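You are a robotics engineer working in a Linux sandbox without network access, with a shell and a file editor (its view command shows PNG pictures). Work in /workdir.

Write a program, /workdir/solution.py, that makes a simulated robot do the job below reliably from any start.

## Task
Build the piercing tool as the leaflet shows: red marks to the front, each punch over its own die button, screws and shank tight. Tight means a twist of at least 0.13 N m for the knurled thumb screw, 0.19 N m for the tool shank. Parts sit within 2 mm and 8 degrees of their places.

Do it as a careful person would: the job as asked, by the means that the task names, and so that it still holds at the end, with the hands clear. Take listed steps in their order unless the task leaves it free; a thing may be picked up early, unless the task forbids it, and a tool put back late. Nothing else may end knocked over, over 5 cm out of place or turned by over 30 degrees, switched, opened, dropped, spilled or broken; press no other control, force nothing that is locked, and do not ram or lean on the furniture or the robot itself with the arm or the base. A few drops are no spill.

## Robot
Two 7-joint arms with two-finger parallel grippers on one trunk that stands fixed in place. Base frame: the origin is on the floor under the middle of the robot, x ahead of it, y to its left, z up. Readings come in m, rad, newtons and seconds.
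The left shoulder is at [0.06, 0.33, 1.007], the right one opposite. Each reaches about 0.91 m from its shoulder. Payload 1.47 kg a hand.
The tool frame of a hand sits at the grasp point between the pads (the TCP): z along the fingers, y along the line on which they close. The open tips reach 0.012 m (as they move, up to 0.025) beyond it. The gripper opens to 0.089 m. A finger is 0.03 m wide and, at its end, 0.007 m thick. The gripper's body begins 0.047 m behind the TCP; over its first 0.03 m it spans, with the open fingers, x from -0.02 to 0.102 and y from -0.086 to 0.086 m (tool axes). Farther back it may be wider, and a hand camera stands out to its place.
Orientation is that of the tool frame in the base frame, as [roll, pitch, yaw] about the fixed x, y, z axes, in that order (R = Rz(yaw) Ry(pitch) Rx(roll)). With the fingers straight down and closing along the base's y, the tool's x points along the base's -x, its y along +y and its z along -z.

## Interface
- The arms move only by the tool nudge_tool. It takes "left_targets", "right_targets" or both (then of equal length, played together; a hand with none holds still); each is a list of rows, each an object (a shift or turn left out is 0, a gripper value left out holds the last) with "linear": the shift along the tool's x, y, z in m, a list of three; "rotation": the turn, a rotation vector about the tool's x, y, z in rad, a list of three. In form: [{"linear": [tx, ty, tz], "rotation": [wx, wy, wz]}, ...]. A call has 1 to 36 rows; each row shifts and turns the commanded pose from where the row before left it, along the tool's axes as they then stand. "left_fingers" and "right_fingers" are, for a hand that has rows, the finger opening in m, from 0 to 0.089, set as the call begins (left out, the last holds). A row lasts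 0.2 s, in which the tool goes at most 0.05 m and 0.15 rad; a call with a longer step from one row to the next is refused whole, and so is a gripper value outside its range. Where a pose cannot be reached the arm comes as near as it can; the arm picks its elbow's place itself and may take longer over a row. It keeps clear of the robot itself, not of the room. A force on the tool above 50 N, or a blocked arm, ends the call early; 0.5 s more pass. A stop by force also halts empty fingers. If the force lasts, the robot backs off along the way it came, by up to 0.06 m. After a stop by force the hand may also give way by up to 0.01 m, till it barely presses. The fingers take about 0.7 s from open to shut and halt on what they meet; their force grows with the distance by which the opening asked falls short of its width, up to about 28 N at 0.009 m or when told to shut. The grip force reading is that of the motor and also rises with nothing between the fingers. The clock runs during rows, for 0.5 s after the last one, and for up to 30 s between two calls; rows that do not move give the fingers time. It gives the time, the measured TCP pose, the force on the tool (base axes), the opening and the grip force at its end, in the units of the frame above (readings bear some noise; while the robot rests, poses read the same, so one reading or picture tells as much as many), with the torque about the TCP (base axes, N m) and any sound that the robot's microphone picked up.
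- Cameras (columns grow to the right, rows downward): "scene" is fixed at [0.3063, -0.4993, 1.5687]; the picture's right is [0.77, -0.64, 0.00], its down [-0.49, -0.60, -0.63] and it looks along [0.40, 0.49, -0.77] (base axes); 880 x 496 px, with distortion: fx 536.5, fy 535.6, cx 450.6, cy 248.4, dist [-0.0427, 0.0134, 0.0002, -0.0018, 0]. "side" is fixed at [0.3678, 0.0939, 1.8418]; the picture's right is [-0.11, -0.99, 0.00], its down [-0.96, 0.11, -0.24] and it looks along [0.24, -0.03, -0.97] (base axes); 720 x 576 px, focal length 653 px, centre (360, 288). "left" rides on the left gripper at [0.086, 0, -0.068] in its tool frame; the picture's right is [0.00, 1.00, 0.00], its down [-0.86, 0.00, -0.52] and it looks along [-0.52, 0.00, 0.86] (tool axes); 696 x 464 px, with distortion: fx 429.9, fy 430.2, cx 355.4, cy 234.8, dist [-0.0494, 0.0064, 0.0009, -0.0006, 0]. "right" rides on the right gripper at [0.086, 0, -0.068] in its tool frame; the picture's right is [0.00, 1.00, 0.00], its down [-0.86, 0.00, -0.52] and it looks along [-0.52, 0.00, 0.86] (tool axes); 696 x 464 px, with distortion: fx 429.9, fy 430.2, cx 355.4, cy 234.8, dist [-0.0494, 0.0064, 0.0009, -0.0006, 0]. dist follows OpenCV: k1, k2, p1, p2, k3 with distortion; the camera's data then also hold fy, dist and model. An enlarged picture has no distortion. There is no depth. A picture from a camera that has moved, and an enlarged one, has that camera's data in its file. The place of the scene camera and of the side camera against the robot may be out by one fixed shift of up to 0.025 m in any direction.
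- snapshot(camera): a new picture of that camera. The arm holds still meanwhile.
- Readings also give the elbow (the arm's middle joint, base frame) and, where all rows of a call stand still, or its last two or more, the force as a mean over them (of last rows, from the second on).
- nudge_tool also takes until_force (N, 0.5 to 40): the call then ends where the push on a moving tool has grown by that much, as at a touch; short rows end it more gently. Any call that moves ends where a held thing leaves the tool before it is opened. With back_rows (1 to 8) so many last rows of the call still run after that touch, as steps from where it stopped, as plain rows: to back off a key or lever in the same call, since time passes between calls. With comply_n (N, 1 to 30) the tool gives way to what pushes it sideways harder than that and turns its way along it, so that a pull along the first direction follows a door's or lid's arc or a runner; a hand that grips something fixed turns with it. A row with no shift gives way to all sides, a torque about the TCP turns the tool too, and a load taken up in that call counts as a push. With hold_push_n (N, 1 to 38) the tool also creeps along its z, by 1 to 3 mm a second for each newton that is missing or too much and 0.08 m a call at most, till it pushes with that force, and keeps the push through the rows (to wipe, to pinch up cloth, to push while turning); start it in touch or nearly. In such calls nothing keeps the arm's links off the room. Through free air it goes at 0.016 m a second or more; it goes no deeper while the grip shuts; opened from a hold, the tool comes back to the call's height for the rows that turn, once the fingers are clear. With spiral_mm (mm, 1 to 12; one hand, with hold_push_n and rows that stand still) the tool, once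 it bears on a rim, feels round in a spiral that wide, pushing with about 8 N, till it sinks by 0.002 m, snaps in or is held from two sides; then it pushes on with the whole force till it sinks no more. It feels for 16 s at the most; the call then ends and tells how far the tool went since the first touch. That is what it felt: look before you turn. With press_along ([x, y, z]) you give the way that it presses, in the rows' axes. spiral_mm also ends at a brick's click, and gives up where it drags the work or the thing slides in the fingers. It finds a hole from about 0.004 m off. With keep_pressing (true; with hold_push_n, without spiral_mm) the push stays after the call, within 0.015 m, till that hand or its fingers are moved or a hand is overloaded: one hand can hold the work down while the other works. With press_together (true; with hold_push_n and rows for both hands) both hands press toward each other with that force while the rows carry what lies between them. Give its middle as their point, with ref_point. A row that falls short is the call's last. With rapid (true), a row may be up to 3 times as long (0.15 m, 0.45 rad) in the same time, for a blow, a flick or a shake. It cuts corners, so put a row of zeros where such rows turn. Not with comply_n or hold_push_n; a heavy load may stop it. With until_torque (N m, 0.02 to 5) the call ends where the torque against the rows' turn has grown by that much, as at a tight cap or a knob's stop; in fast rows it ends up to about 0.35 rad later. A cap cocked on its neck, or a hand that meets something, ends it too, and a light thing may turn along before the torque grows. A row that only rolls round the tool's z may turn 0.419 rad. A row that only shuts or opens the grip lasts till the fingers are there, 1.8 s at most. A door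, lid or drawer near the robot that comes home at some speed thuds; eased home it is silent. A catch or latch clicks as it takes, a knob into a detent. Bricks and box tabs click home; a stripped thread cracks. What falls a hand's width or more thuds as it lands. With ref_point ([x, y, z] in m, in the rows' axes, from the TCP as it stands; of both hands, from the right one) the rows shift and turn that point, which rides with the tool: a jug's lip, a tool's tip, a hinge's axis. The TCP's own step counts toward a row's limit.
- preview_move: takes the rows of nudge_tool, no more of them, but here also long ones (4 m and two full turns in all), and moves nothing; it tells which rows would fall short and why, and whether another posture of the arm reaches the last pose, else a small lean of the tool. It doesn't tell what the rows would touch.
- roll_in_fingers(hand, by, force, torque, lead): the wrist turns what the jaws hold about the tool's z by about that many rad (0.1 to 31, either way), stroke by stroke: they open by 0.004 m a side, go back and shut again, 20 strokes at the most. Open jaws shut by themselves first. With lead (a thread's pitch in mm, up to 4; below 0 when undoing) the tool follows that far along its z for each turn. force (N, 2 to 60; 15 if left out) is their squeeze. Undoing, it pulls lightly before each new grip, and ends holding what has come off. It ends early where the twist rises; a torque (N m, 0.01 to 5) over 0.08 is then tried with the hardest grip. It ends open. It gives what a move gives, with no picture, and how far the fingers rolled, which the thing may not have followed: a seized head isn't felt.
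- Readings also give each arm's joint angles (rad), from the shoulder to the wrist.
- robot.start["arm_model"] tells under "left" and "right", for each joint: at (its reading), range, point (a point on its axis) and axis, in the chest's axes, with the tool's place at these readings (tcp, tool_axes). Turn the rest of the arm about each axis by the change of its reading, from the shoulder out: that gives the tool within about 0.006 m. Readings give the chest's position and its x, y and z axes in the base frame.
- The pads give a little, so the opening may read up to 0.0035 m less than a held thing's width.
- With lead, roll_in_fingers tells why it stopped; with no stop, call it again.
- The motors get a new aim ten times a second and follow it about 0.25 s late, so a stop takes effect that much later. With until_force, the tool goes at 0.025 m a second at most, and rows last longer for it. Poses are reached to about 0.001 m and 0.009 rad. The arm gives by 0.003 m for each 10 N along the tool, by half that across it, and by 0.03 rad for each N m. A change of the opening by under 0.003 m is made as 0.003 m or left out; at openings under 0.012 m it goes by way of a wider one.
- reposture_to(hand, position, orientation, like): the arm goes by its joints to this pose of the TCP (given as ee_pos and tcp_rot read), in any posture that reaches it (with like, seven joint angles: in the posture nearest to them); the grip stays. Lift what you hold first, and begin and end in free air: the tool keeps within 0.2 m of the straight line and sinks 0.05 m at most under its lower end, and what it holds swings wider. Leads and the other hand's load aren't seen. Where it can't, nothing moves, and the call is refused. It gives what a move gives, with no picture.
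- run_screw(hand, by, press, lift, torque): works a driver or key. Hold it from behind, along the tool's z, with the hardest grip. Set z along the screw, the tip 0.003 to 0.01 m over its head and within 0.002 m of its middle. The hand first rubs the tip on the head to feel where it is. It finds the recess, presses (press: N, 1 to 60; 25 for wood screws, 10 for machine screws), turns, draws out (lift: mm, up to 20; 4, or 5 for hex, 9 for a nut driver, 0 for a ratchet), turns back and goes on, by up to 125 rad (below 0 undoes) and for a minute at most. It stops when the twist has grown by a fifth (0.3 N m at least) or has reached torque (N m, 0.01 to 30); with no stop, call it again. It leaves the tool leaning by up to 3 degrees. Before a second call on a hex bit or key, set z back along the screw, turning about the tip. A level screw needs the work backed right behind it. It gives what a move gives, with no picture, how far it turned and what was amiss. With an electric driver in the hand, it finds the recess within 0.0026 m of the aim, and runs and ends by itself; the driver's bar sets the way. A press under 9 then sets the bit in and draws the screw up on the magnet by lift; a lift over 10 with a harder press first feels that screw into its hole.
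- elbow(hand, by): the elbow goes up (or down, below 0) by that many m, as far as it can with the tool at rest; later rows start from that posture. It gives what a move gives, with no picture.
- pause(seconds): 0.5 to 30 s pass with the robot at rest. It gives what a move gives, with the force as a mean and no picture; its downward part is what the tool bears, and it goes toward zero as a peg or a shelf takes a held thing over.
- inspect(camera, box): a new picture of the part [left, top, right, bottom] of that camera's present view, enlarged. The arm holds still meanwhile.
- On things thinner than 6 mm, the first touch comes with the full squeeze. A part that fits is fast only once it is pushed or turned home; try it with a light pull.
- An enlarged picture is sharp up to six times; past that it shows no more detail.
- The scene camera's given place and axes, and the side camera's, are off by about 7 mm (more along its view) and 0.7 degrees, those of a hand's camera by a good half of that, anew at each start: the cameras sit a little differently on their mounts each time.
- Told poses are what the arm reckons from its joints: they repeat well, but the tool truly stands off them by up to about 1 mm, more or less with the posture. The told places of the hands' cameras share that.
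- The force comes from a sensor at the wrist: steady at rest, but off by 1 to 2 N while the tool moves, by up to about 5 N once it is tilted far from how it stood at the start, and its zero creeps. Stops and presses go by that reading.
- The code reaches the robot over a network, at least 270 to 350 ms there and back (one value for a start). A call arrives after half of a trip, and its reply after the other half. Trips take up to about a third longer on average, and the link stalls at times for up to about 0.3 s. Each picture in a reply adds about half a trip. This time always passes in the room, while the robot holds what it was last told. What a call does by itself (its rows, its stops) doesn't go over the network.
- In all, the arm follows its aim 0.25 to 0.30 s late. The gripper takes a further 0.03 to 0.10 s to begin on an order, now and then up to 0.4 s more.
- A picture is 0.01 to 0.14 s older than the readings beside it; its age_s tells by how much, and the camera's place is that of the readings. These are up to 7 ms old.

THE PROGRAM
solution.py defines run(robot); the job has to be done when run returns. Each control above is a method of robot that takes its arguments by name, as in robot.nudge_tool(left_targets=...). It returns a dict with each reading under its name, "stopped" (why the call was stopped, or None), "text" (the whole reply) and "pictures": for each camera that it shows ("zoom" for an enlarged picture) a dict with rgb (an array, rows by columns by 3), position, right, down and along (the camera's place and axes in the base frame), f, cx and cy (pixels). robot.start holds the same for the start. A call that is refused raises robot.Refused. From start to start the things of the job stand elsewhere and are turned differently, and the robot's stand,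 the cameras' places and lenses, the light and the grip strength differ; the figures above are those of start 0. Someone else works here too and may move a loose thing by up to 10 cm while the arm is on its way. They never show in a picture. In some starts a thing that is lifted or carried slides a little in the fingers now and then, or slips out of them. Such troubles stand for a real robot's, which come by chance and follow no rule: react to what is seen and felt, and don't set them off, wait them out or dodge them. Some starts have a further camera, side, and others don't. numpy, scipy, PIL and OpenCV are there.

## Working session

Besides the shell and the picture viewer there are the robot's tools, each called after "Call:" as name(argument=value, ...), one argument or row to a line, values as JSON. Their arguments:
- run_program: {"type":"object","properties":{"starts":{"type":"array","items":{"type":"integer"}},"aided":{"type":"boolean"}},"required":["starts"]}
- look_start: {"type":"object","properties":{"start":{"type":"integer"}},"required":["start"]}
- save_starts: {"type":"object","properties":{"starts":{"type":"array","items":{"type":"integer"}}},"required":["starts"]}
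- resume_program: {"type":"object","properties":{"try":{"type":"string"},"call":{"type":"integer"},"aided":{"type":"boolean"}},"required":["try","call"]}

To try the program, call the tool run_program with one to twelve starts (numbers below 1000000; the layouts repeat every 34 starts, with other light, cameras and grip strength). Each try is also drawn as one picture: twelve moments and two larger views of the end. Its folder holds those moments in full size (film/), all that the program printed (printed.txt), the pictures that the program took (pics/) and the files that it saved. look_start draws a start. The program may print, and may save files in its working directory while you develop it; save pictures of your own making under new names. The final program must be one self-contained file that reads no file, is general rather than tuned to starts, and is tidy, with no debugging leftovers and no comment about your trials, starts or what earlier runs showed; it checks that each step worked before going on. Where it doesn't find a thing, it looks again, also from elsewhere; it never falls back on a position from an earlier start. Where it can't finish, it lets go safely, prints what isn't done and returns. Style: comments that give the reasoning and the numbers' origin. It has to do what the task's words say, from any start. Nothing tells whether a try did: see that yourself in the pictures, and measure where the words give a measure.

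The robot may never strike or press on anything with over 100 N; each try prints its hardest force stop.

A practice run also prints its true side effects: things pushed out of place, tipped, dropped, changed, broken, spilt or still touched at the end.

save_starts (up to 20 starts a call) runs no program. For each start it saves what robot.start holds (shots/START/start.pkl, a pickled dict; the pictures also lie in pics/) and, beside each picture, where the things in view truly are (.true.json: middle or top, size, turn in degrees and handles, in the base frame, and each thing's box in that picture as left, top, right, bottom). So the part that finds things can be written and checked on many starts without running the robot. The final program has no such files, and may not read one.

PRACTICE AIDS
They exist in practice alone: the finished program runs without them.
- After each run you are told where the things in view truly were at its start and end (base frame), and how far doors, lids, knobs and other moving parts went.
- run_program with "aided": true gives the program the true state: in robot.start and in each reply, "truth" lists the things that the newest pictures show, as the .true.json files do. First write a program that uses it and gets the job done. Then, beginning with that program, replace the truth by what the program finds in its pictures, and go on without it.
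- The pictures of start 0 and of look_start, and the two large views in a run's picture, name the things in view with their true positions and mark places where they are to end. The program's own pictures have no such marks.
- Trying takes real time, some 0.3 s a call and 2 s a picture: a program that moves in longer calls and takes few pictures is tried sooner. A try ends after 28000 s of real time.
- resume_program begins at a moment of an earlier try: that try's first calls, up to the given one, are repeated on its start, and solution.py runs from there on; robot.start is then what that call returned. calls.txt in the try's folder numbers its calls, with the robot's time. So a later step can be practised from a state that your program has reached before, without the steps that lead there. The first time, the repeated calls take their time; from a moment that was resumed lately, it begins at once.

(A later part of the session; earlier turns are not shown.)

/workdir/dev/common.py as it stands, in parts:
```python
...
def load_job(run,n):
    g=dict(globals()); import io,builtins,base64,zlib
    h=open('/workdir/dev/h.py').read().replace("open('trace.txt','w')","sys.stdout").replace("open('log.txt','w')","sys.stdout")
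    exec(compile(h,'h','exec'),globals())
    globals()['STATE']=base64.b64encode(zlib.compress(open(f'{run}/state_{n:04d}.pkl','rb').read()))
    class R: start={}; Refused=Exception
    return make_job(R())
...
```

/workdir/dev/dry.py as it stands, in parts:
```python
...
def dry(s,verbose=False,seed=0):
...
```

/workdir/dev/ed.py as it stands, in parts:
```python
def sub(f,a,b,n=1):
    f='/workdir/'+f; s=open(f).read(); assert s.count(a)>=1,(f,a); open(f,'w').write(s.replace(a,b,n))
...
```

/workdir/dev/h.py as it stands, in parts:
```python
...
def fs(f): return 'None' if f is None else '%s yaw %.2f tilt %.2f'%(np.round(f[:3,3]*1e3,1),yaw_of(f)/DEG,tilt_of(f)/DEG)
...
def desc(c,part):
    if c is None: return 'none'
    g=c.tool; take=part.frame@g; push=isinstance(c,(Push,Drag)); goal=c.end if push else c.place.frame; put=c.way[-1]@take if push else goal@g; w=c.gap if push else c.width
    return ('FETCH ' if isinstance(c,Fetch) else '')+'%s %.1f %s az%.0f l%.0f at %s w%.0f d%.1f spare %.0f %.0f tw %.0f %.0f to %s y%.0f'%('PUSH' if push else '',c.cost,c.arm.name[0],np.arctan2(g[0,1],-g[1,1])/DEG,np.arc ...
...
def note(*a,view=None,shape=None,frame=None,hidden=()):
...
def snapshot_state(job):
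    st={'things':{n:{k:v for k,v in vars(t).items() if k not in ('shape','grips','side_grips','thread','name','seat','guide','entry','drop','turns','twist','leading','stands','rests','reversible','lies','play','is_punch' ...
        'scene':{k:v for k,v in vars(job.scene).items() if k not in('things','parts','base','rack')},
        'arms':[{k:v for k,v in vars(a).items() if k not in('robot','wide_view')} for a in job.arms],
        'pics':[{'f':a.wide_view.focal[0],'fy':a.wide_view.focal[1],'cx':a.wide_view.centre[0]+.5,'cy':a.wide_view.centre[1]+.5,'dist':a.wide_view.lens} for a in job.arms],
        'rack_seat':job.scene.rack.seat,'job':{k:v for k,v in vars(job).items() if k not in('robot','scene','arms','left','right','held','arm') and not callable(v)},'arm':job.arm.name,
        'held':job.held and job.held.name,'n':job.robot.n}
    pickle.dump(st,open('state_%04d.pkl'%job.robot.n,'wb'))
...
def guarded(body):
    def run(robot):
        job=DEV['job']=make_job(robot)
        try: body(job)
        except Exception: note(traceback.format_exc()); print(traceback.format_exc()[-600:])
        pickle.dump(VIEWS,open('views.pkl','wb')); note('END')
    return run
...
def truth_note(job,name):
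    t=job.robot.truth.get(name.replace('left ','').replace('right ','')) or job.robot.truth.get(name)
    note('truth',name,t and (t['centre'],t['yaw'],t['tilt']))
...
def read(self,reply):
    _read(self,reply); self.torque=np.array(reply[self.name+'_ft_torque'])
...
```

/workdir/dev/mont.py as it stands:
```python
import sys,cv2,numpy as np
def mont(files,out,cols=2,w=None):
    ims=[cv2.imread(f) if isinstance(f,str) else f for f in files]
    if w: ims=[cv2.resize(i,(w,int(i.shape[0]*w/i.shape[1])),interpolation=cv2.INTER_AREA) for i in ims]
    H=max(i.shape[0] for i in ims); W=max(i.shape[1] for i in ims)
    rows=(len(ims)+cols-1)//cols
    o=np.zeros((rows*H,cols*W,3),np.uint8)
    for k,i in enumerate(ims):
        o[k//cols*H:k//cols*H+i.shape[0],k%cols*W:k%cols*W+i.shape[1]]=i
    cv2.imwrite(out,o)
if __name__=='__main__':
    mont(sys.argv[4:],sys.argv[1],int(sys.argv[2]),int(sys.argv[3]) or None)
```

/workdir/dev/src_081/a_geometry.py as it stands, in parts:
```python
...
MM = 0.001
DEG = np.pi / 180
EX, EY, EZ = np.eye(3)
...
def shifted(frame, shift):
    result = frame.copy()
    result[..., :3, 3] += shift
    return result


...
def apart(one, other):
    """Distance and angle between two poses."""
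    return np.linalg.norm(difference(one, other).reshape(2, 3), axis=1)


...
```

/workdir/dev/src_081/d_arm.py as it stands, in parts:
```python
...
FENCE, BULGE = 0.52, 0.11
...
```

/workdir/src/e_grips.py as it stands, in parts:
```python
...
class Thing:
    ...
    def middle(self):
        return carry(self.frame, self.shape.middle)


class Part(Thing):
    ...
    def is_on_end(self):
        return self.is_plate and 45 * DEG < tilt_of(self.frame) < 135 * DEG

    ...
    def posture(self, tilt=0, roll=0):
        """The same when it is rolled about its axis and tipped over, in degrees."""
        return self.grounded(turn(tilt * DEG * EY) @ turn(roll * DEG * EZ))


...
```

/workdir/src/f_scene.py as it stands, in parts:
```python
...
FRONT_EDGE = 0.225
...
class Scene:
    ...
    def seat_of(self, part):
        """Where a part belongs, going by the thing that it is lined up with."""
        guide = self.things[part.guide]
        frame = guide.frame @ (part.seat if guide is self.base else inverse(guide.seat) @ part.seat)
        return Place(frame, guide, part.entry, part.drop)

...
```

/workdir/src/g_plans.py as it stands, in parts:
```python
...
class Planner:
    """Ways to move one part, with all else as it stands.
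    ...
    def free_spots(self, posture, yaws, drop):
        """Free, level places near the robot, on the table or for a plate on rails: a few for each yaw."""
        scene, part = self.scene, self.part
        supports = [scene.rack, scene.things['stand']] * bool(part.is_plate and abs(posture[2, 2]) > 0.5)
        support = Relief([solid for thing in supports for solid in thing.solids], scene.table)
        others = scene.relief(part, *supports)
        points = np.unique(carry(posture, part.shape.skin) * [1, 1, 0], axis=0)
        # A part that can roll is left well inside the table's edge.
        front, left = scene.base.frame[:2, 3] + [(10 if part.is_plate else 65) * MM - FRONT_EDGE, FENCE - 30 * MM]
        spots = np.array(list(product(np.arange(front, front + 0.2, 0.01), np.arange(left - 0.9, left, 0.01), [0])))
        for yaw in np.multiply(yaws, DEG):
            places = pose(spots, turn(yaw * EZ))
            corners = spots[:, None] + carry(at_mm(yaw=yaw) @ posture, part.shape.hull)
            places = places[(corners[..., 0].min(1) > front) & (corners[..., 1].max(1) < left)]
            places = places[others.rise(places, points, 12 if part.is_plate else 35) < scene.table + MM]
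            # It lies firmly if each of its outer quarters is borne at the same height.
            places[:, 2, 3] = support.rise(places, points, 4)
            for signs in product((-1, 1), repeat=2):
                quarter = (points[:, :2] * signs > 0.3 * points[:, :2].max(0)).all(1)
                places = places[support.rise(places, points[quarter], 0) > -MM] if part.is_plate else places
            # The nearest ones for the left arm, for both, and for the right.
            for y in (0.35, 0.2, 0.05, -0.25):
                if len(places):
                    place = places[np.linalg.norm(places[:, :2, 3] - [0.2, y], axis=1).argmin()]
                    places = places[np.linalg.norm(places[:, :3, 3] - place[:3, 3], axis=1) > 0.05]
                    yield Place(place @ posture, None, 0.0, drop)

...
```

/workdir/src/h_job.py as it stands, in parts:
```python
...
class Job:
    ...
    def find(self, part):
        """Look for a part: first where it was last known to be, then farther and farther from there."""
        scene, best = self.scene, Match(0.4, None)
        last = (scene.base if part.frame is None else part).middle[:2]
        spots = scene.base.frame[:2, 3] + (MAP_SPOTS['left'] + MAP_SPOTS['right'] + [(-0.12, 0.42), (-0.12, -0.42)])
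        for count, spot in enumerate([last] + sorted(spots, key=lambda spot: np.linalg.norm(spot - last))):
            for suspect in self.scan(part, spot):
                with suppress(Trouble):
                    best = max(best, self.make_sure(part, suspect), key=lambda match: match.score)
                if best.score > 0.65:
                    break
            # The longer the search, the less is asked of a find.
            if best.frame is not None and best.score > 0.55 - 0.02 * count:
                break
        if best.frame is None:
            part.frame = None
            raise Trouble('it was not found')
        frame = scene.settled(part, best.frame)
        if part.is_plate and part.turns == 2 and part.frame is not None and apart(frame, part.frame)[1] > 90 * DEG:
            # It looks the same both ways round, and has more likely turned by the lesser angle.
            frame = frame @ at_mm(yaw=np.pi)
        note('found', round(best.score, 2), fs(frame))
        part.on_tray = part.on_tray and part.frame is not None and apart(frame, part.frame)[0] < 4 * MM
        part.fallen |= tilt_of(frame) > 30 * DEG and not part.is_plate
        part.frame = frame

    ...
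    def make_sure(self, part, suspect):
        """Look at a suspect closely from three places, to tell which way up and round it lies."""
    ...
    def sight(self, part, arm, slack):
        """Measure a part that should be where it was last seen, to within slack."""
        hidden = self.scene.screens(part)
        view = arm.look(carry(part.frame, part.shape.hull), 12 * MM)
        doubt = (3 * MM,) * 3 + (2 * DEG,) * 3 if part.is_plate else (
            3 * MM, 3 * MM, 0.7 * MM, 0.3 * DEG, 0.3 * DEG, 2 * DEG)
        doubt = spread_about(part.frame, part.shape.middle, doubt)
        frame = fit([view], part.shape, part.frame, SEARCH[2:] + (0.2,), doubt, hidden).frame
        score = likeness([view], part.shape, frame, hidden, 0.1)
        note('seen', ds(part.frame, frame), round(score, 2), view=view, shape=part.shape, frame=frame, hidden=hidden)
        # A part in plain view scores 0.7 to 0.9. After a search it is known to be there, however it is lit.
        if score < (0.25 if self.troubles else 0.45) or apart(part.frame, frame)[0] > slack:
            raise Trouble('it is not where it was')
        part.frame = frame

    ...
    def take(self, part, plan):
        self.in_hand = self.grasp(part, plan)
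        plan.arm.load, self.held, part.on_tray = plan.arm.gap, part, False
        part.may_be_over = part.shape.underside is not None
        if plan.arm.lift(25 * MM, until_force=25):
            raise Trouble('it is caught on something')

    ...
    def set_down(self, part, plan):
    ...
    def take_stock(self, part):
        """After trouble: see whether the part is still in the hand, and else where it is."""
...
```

View /workdir/v/flip.png

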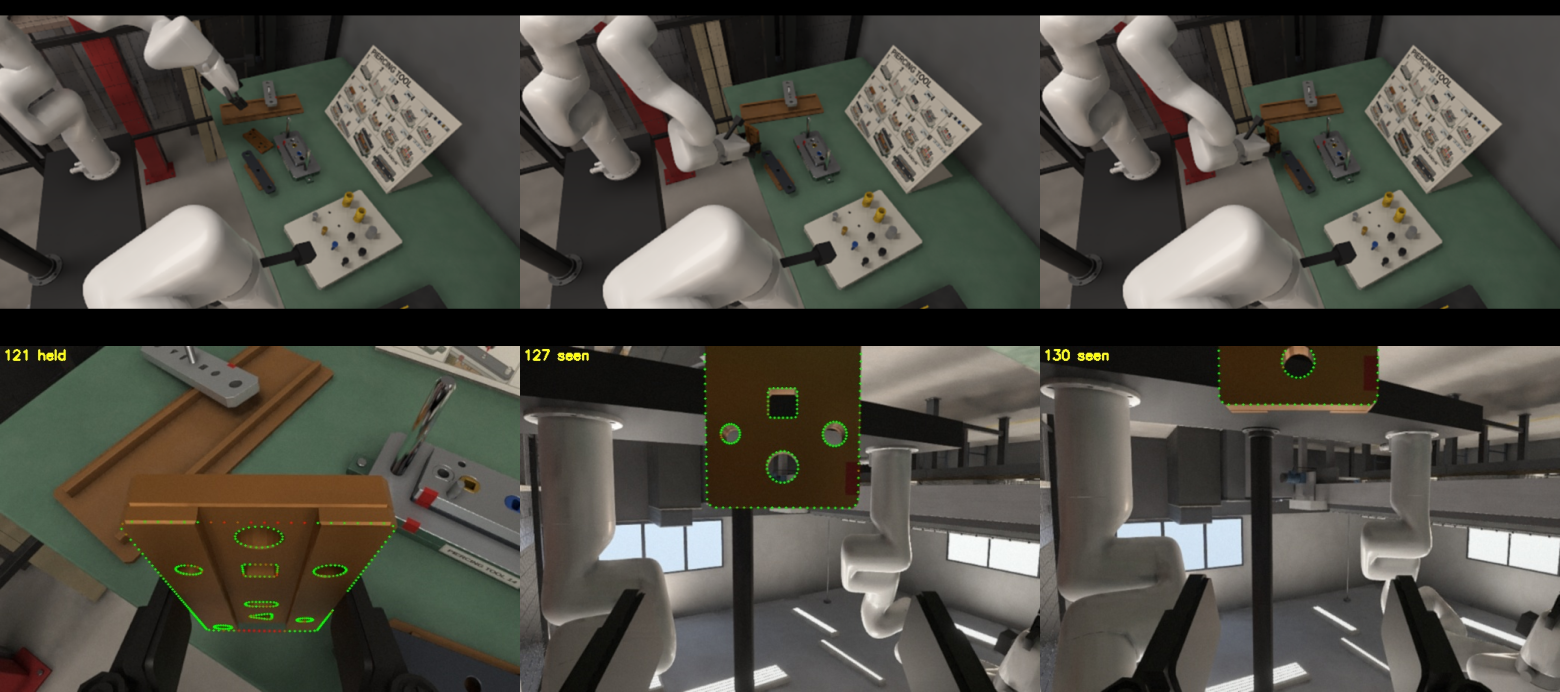

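```bash
cd /workdir && python3 - <<'E'
exec(open('dev/ed.py').read())
sub('src/g_plans.py',"""        supports = [scene.rack, scene.things['stand']] * bool(part.is_plate and abs(posture[2, 2]) > 0.5)
""","""        flat = bool(part.is_plate and abs(posture[2, 2]) > 0.5)
        supports = [scene.rack, scene.things['stand']] * flat
""")
sub('src/g_plans.py',"""        # A part that can roll is left well inside the table's edge.
        front, left = scene.base.frame[:2, 3] + [(10 if part.is_plate else 65) * MM - FRONT_EDGE, FENCE - 30 * MM]
""","""        # A part that can roll or topple is left well inside the table's edge.
        front, left = scene.base.frame[:2, 3] + [(10 if flat else 65) * MM - FRONT_EDGE, FENCE - 30 * MM]
""")
sub('src/g_plans.py',"points[quarter], 0) > -MM] if part.is_plate else places","points[quarter], 0) > -MM] if flat else places")
sub('src/h_job.py',"""        # A part in plain view scores 0.7 to 0.9. After""","""        if part.is_on_end and (score < 0.7 or apart(part.frame, frame)[0] > slack):
            # It may be edge on or below the picture; the fingers will tell whether it still stands where it was left.
            return
        # A part in plain view scores 0.7 to 0.9. After""")
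sub('src/h_job.py',"""        last = (scene.base if part.frame is None else part).middle[:2]
""","""        last = (scene.base if part.frame is None else part).middle[:2]
        if part.is_on_end:
            # From straight above it would be overlooked.
            best = max(best, self.make_sure(part, part.frame), key=lambda match: match.score)
""")
sub('src/e_grips.py',"return self.is_plate and 45 * DEG","return self.is_plate and self.frame is not None and 45 * DEG")
E
cat > dev/m102.py <<'E'
def flip_over(job,part,test_find):
    sc=job.scene; init=Planner.__init__; seat_of=sc.seat_of
    pl=Planner(job.arms,sc,part); spots=list(pl.free_spots(part.posture(180),[75,105,255,285],0.0))
    spot=min(spots,key=lambda p:np.linalg.norm(p.frame[:2,3]-[0.6,sc.base.frame[1,3]+0.15]))
    def init2(s,arms,scene,p,held=None,choice=None):
        init(s,arms,scene,p,held,p.grips+p.side_grips+[held]*bool(held)); s.upright=False
    Planner.__init__=init2; sc.seat_of=lambda p:spot if p is part else seat_of(p)
    try:
        for k in range(4):
            plan=job.plan(part,0); note('FORTH',desc(plan,part))
            job.take(part,plan); job.set_down(part,plan); truth_note(job,part.name)
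            if part.is_over: break
            if part.is_on_end and test_find: sc.seat_of=seat_of; job.find(part); sc.seat_of=lambda p:spot if p is part else seat_of(p)
    except Trouble as t: note('forth trouble',t); job.troubles=1; sc.seat_of=seat_of; job.take_stock(part)
    finally: Planner.__init__=init; sc.seat_of=seat_of
def body(job):
    for a in job.arms: a.read(job.robot.start); a.aim=a.tool
    advance=job.advance; count=[0]
    def adv(part):
        count[0]+=1; snapshot_state(job)
        if count[0]>13 or job.troubles>2: raise RuntimeError('cap')
        advance(part); truth_note(job,part.name)
    job.advance=adv
    for k,part in enumerate(job.scene.parts[:4]):
        if k>=2:
            job.troubles=0
            for a in job.arms: a.tried=[]
            flip_over(job,part,True)
        note('done',job.fit_part(part))
run=guarded(body)
E
python3 - <<'E'
import re
s=open('/workdir/dev/h.py').read()
s=s.replace("'play','is_punch')","'play','is_punch','flips')"); open('/workdir/dev/h.py','w').write(s)
E
dev/build.sh dev/st.py dev/h.py dev/m102.py; tail -2 runs/083_start110/calls.txt
cat > /tmp/t2.py <<'E'
import sys; sys.argv=['x']
__name__='x'
exec(open('/workdir/dev/dry.py').read())
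exec(open('/workdir/dev/m102.py').read().split('def body')[0])
_fit=Job.fit_part
def fit_part(self,part):
    sc=self.scene
    if part.name in('packing plate','die plate'):
        flip_over(self,part,False); print('over',fs(part.frame)); part.fallen=False; return _fit(self,part)
    part.frame=shifted(sc.seat_of(part).frame,-EZ*part.thread) if 'dowel' in part.name else part.frame; part.done=True; return True
Job.fit_part=fit_part
globals()['truth_note']=lambda *a:None
h=open('/workdir/dev/h.py').read()
_lj=load_job
def load_job(*a):
    r=_lj(*a); globals()['truth_note']=lambda *a:None; return r
dry(8,True)
E
timeout 150 python3 /tmp/t2.py 2>&1 | cut -c1-200 | tail -20
```

```text
40 96.4 s nudge_tool
41 96.7 s snapshot
over [585.7 270.  745.2] yaw -105.00 tilt 180.00
over [585.7 270.  752.2] yaw -105.00 tilt 180.00
8 done t 362 {'x': 2, 'reposture': 2, 'nudge': 125, 'elbow': 11} ymax [-0.24 -0.15] [] cpu 28
    packing plate  20.4 r az-0 l-50 at [ 1  0 -7] w56 d0.0 spare 75 104 tw -53 73 to [582 -83 797] y30
    packing plate  11.1 l az0 l-30 at [-8  0  5] w56 d0.0 spare 228 165 tw 64 -57 to [546 410 757] y165
    packing plate  3.0 l az0 l15 at [21  0  5] w56 d0.0 spare 250 56 tw -71 77 to [711 130 761] y0
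    die plate  18.4 l az180 l-30 at [0 0 2] w56 d0.0 spare 158 202 tw 111 78 to [577 204 797] y150
    die plate  8.6 l az0 l35 at [12  0  8] w56 d0.0 spare 78 294 tw -62 -70 to [556 420 757] y150
    die plate  1.5 l az0 l10 at [12  0  2] w56 d2.2 spare 242 53 tw -53 76 to [711 130 767] y0
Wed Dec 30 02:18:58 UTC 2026
```

Call:
resume_program(
  try="083_start110",
  call=41,
  aided=true,
)

```text
start 110: the program ran to its end; ended at 364 s after 112 calls; force stops 0; side effects: none; picture: runs/086_start110/film.png
truly, at the start (base frame, m): packing plate middle [0.553, 0.427, 0.761], turned -98.0 degrees; die plate middle [0.638, 0.414, 0.764], turned -98.0 degrees; stripper plate middle [0.891, 0.412, 0.746], turned 90.0 degrees; punch holder middle [0.74, 0.471, 0.771], turned 75.0 degrees; backing plate middle [0.561, 0.101, 0.762], turned -82.0 degrees; round die button middle [0.596, -0.134, 0.77], turned -84.0 degrees; round punch middle [0.655, -0.128, 0.772], turned -84.0 degrees; square die button middle [0.602, -0.184, 0.77], turned -84.0 degrees; square punch middle [0.66, -0.178, 0.772], turned -84.0 degrees; oblong die button middle [0.607, -0.234, 0.77], turned -84.0 degrees; oblong punch middle [0.666, -0.228, 0.772], turned -84.0 degrees; triangular die button middle [0.612, -0.284, 0.77], turned -84.0 degrees; triangular punch middle [0.671, -0.277, 0.772], turned -84.0 degrees; dowel pin middle [0.71, -0.122, 0.769], turned -84.0 degrees; die spring middle [0.769, -0.116, 0.792], turned -84.0 degrees; dowel pin middle [0.715, -0.172, 0.769], turned -84.0 degrees
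truly, at the end (base frame, m): packing plate middle [0.586, 0.27, 0.743], turned -105.0 degrees; die plate middle [0.638, 0.414, 0.764], turned -98.0 degrees; stripper plate middle [0.891, 0.412, 0.746], turned 90.0 degrees; punch holder middle [0.74, 0.471, 0.771], turned 75.0 degrees; backing plate middle [0.561, 0.101, 0.762], turned -83.0 degrees; round die button middle [0.596, -0.134, 0.77], turned -84.0 degrees; round punch middle [0.655, -0.128, 0.772], turned -84.0 degrees; square die button middle [0.602, -0.184, 0.77], turned -84.0 degrees; square punch middle [0.66, -0.178, 0.772], turned -84.0 degrees; oblong die button middle [0.607, -0.234, 0.77], turned -84.0 degrees; oblong punch middle [0.666, -0.228, 0.772], turned -84.0 degrees; triangular die button middle [0.612, -0.284, 0.77], turned -84.0 degrees; triangular punch middle [0.671, -0.277, 0.772], turned -84.0 degrees; dowel pin middle [0.692, 0.161, 0.774], turned -90.0 degrees; die spring middle [0.769, -0.116, 0.792], turned -84.0 degrees; dowel pin middle [0.73, 0.081, 0.774], turned -91.0 degrees
 ~~~~^^^^^
  File "solution.py", line 2757, in body
    note('done',job.fit_part(part))
                ~~~~~~~~~~~~^^^^^^
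  File "solution.py", line 2599, in fit_part
    self.advance(part)
    ~~~~~~~~~~~~^^^^^^
  File "solution.py", line 2748, in adv
    count[0]+=1; snapshot_state(job)
                 ~~~~~~~~~~~~~~^^^^^
  File "solution.py", line 2676, in snapshot_state
    pickle.dump(st,open('state_%04d.pkl'%job.robot.n,'wb'))
    ~~~~~~~~~~~^^^^^^^^^^^^^^^^^^^^^^^^^^^^^^^^^^^^^^^^^^^^
_pickle.PicklingError: Can't pickle <class '<run_path>.Scene'>: import of module '<run_path>' failed
```

```bash
cd /workdir; cut -c1-150 runs/086_start110/log.txt | grep -v '^[0-9]* \(wide\|sure\|mapped\|guide\|miss\|down\)' | awk '$1>60' | head -130
```

```text
61 went to [-0.21  0.53 -0.1 ] [ 0.22 -0.05  0.09] [-1.1 -2.   2.7] None
64 placed [-0.03  0.23 -0.32] [-0.01 -0.05 -0.  ] 0.64 [np.float64(0.59), np.float64(0.47), np.float64(0.38)]
64 truth left dowel pin ([0.715, -0.172, 0.769], -84.0, 0)
64 done True
64 right dowel pin  1.1 l az50 l35 at [ 1  1 34] w8 d0.0 spare 38 140 tw -5 30 to [730  81 749] y-0
67 seen [0.6  0.81 0.01] [ 0.04  0.   -0.  ] 0.67
70 seen [ 0.33 -0.32  0.01] [ 0.04 -0.01 -0.01] 0.68
72 shut [ 0.5 -0.3 -0.7] 0.0079
75 held [-0.2  -0.35 -0.19] [-0.33  0.13  0.06] 0.65
82 held [0.13 0.41 0.08] [ 0.4  -0.27 -0.01] 0.62
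87 went to [0.15 0.38 0.4 ] [ 0.29 -0.17  0.11] [-0.4  0.4  2.5] None
90 placed [ 0.37  0.07 -0.42] [ 0.03  0.08 -0.  ] 0.69 [np.float64(0.67), np.float64(0.56), np.float64(0.52)]
90 truth right dowel pin ([0.73, 0.081, 0.774], -91.0, 0)
90 done True
90 FORTH  11.1 l az180 l35 at [-8  0  5] w56 d0.0 spare 252 206 tw -91 80 to [582 212 797] y150
93 seen [ 0.52 -0.85 -0.46] [-0.61 -0.18  0.12] 0.91
96 seen [ 0.1  -0.22  0.72] [-0.05  0.51  0.12] 0.89
98 shut [-1.2  1.1  0.8] 0.056
103 held [-0.49  0.12 -0.06] [ 0.    0.39 -0.06] 0.65
105 set down [ 1.62 -0.82 -0.45] [-0.05 -0.45 -0.06] [-1.5  1.5  0.9] stopped in row 19 (l
107 truth packing plate ([0.565, 0.179, 0.769], -126.0, 180)
116 suspect 0.83 [564.8 178.5 768.3] yaw -125.84 tilt 178.40
122 found 0.82 [565.  178.5 769.5] yaw -125.83 tilt 179.48
122   truth [([565.0, 179.0, 769.0], -126.0, 180)] mid [565.  178.5 766.5] [ 0.01 -0.   -1.  ]
122 FORTH  3.5 r az-0 l-40 at [-24   0  -5] w56 d0.0 spare 133 38 tw -15 -41 to [586 270 745] y-15
127 seen [-0.23  0.17  0.59] [-0.42  0.62 -0.21] 0.82
130 seen [-0.34 -0.04 -1.14] [ 0.79 -0.86  0.11] 0.85
132 shut [ 0.4 -2.  -0.9] 0.056
135 held [-0.67  0.03  0.6 ] [-0.12 -0.35  0.23] 0.73
137 set down [-1.09  0.1   1.14] [-0.13 -0.29  0.04] [-0.7 -3.   1.8] None
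144 suspect 0.8 [586.  269.9 742.5] yaw -105.28 tilt 178.83
150 found 0.8 [586.  269.7 744.6] yaw -105.16 tilt 180.00
150   truth [([586.0, 270.0, 743.0], -105.0, 180)] mid [586.  269.7 741.6] [-0.  0. -1.]
150 truth packing plate ([0.586, 0.27, 0.743], -105.0, 180)
150 Traceback (most recent call last):
  File "solution.py", line 2701, in run
    try: body(job)
         ~~~~^^^^^
  File "solution.py", line 2757, in body
    note('done',job.fit_part(part))
                ~~~~~~~~~~~~^^^^^^
  File "solution.py", line 2599, in fit_part
    self.advance(part)
    ~~~~~~~~~~~~^^^^^^
  File "solution.py", line 2748, in adv
    count[0]+=1; snapshot_state(job)
                 ~~~~~~~~~~~~~~^^^^^
  File "solution.py", line 2676, in snapshot_state
    pickle.dump(st,open('state_%04d.pkl'%job.robot.n,'wb'))
    ~~~~~~~~~~~^^^^^^^^^^^^^^^^^^^^^^^^^^^^^^^^^^^^^^^^^^^^
_pickle.PicklingError: Can't pickle <class '<run_path>.Scene'>: import of module '<run_path>' failed
150 END
```

```bash
cd /workdir && R=runs/086_start110; grep -E '^(10[2-9]|11[0-2]) ' $R/trace.txt | cut -c1-330; grep -E '^1[01][0-9] ' $R/log.txt | cut -c1-140; ls $R/film; ls $R/n010* $R/n011*; python3 dev/mont.py v/flip.png 3 520 $R/n0103_held.jpg $R/film/07_*.png $R/film/08_*.png $(ls $R/n01[01]*_sure.jpg | head -3)
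```

```text
102 233.8 nudge l 2 {} [571.7 193.5 893. ] [ 0.72  0.39 -0.13  1.97 -1.03  1.18 -0.88] F [-1.   1.3 -1.6] T [-0.27  0.01 -0.19] gap 0.056 
104 238.1 nudge l 6 {} [572.  193.  831.4] [ 0.72  0.5  -0.13  1.98 -1.07  1.1  -0.76] F [-1.1  1.3 -1.5] T [-0.27  0.01 -0.2 ] gap 0.056 
105 242.6 nudge l 20 {'until_force': 10} [572.1 193.5 802.8] [ 0.75  0.58 -0.17  1.96 -1.07  1.07 -0.72] F [-1.5  1.5  0.9] T [-0.25 -0.02 -0.2 ] gap 0.056 stopped in row 19 (left hand): the force on the tool changed by as much as was asked; the commanded pose now lies on the row's line, as far along as the tool got
106 243.9 nudge l 1 {'left_fingers': 0.064} [571.8 193.4 802.7] [ 0.74  0.58 -0.17  1.96 -1.07  1.06 -0.72] F [-1.5  1.   0.7] T [-0.2  -0.04 -0.2 ] gap 0.0635 
107 246.8 nudge l 10 {} [571.4 194.8 919.8] [ 0.75  0.33 -0.15  1.97 -1.02  1.21 -0.92] F [-1.   1.3  1. ] T [-0.21 -0.01 -0.2 ] gap 0.0635 
108 252.0 nudge l 21 {'left_fingers': 0.089} [543.1 166.3 943.9] [ 0.41 -0.11 -0.08  2.47 -0.01  0.24  0.  ] F [ 0.6  0.2 -0.5] T [-0.03  0.05 -0.04] gap 0.0884 
110 254.8 nudge l 7 {'left_fingers': 0.089} [541.3 277.4 943.3] [ 0.26 -0.19 -0.16  2.55 -0.07  0.24  0.04] F [ 0.1  0.4 -0.6] T [-0.06 -0.02 -0.05] gap 0.0884 
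112 257.7 nudge l 7 {'left_fingers': 0.089} [487.2 233.9 914.2] [ 0.05 -0.09  0.15  2.96 -0.04 -0.69  0.03] F [ 0.   0.  -0.8] T [-0.02 -0.08 -0.01] gap 0.0884 
103 held [-0.49  0.12 -0.06] [ 0.    0.39 -0.06] 0.65
105 set down [ 1.62 -0.82 -0.45] [-0.05 -0.45 -0.06] [-1.5  1.5  0.9] stopped in row 19 (l
107 truth packing plate ([0.565, 0.179, 0.769], -126.0, 180)
113 sure 0.09 [582.  205.9 795.5] yaw 54.51 tilt 78.92
113 sure 0.09 [582.  205.9 795.5] yaw 54.51 tilt 78.92
113 sure 0.09 [582.  205.9 795.5] yaw 54.51 tilt 78.92
115 wide [0.58 0.21]
116 suspect 0.83 [564.8 178.5 768.3] yaw -125.84 tilt 178.40
00_0s.png
01_20s.png
02_40s.png
03_81s.png
04_101s.png
05_124s.png
06_152s.png
07_181s.png
08_218s.png
09_264s.png
10_312s.png
11_364s.png
runs/086_start110/n0103_held.jpg
runs/086_start110/n0113_sure.jpg
runs/086_start110/n0115_wide.jpg
runs/086_start110/n0116_suspect.jpg
```

View /workdir/v/flip.png

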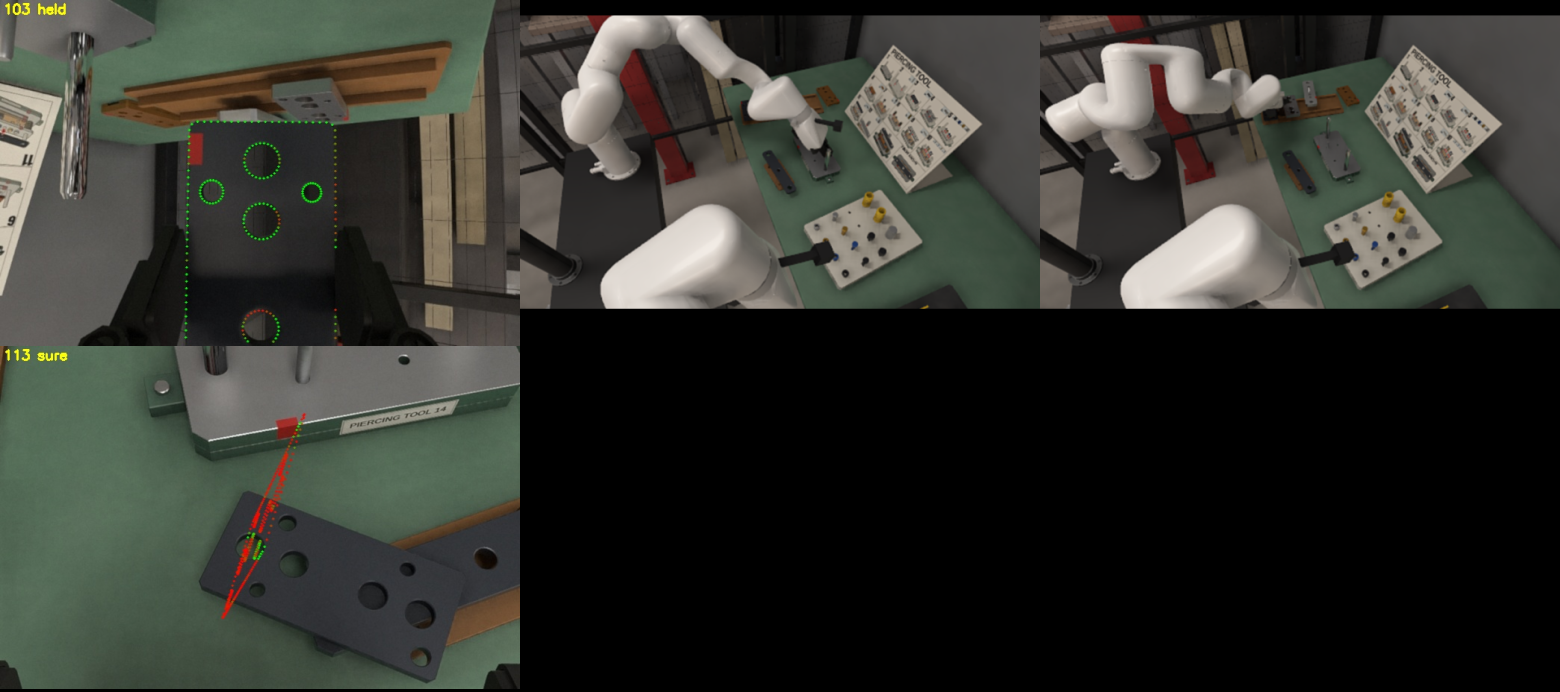

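```bash
cd /workdir; ls; ls src dev | head -150; wc -l src/*; cat dev/final.sh; cat dev/build.sh
```

```text
dev
pics
runs
shots
solution.py
src
start0
v
dev:
addlay.py
brief.sh
btn.pkl
build.sh
common.py
dry.py
dryall.sh
e1.py
e10.py
e11.py
e12.py
e13.py
e14.py
e15.py
e16.py
e17.py
e2.py
e20.py
e21.py
e22.py
e23.py
e24.py
e25.py
e26.py
e27.py
e28.py
e29.py
e3.py
e30.py
e4.py
e5.py
e6.py
e7.py
e8.py
e9.py
ed.py
falls.py
final.sh
final_061.py
final_063.py
final_081.py
fuzzflip.py
fuzzmove.py
h.py
k1.py
kin0.py
knurl.py
layouts.pkl
lib0.py
lint.py
m1.py
m10.py
m100.py
m101.py
m102.py
m11.py
m12.py
m13.py
m14.py
m15.py
m16.py
m17.py
m18.py
m19.py
m2.py
m20.py
m21.py
m22.py
m23.py
m24.py
m25.py
m26.py
m27.py
m28.py
m29.py
m3.py
m30.py
m31.py
m32.py
m33.py
m34.py
m35.py
m36.py
m37.py
m38.py
m39.py
m4.py
m40.py
m41.py
m42.py
m43.py
m44.py
m45.py
m46.py
m47.py
m48.py
m49.py
m5.py
m50.py
m6.py
m60.py
m61.py
m62.py
m63.py
m64.py
m65.py
m66.py
m67.py
m68.py
m69.py
m7.py
m70.py
m71.py
m72.py
m73.py
m74.py
m8.py
m80.py
m81.py
m82.py
m83.py
m84.py
m85.py
m86.py
m87.py
m88.py
m89.py
m9.py
m90.py
m91.py
m92.py
m93.py
m94.py
mont.py
p.py
shot110
src_027
src_030
src_040
src_041
src_042
src_044
src_046
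src_048
src_050
src_051
src_056
src_057
src_058
   237 src/a_geometry.py
   226 src/b_parts.py
   316 src/c_vision.py
   308 src/d_arm.py
   180 src/e_grips.py
   241 src/f_scene.py
   435 src/g_plans.py
   687 src/h_job.py
  2630 total
#!/bin/bash
# the clean build: the sources without their log lines
cd /workdir; cat src/[a-z]_*.py | grep -vE "^ *(for view in views: )?note\(" > solution.py; python3 -m py_compile solution.py && rm -rf __pycache__; md5sum solution.py; date
#!/bin/bash
# usage: build.sh [extra files]; concatenates the sources into solution.py
cd /workdir; cat src/[a-z]_*.py "$@" > solution.py; python3 -m py_compile solution.py && rm -rf __pycache__; date
```

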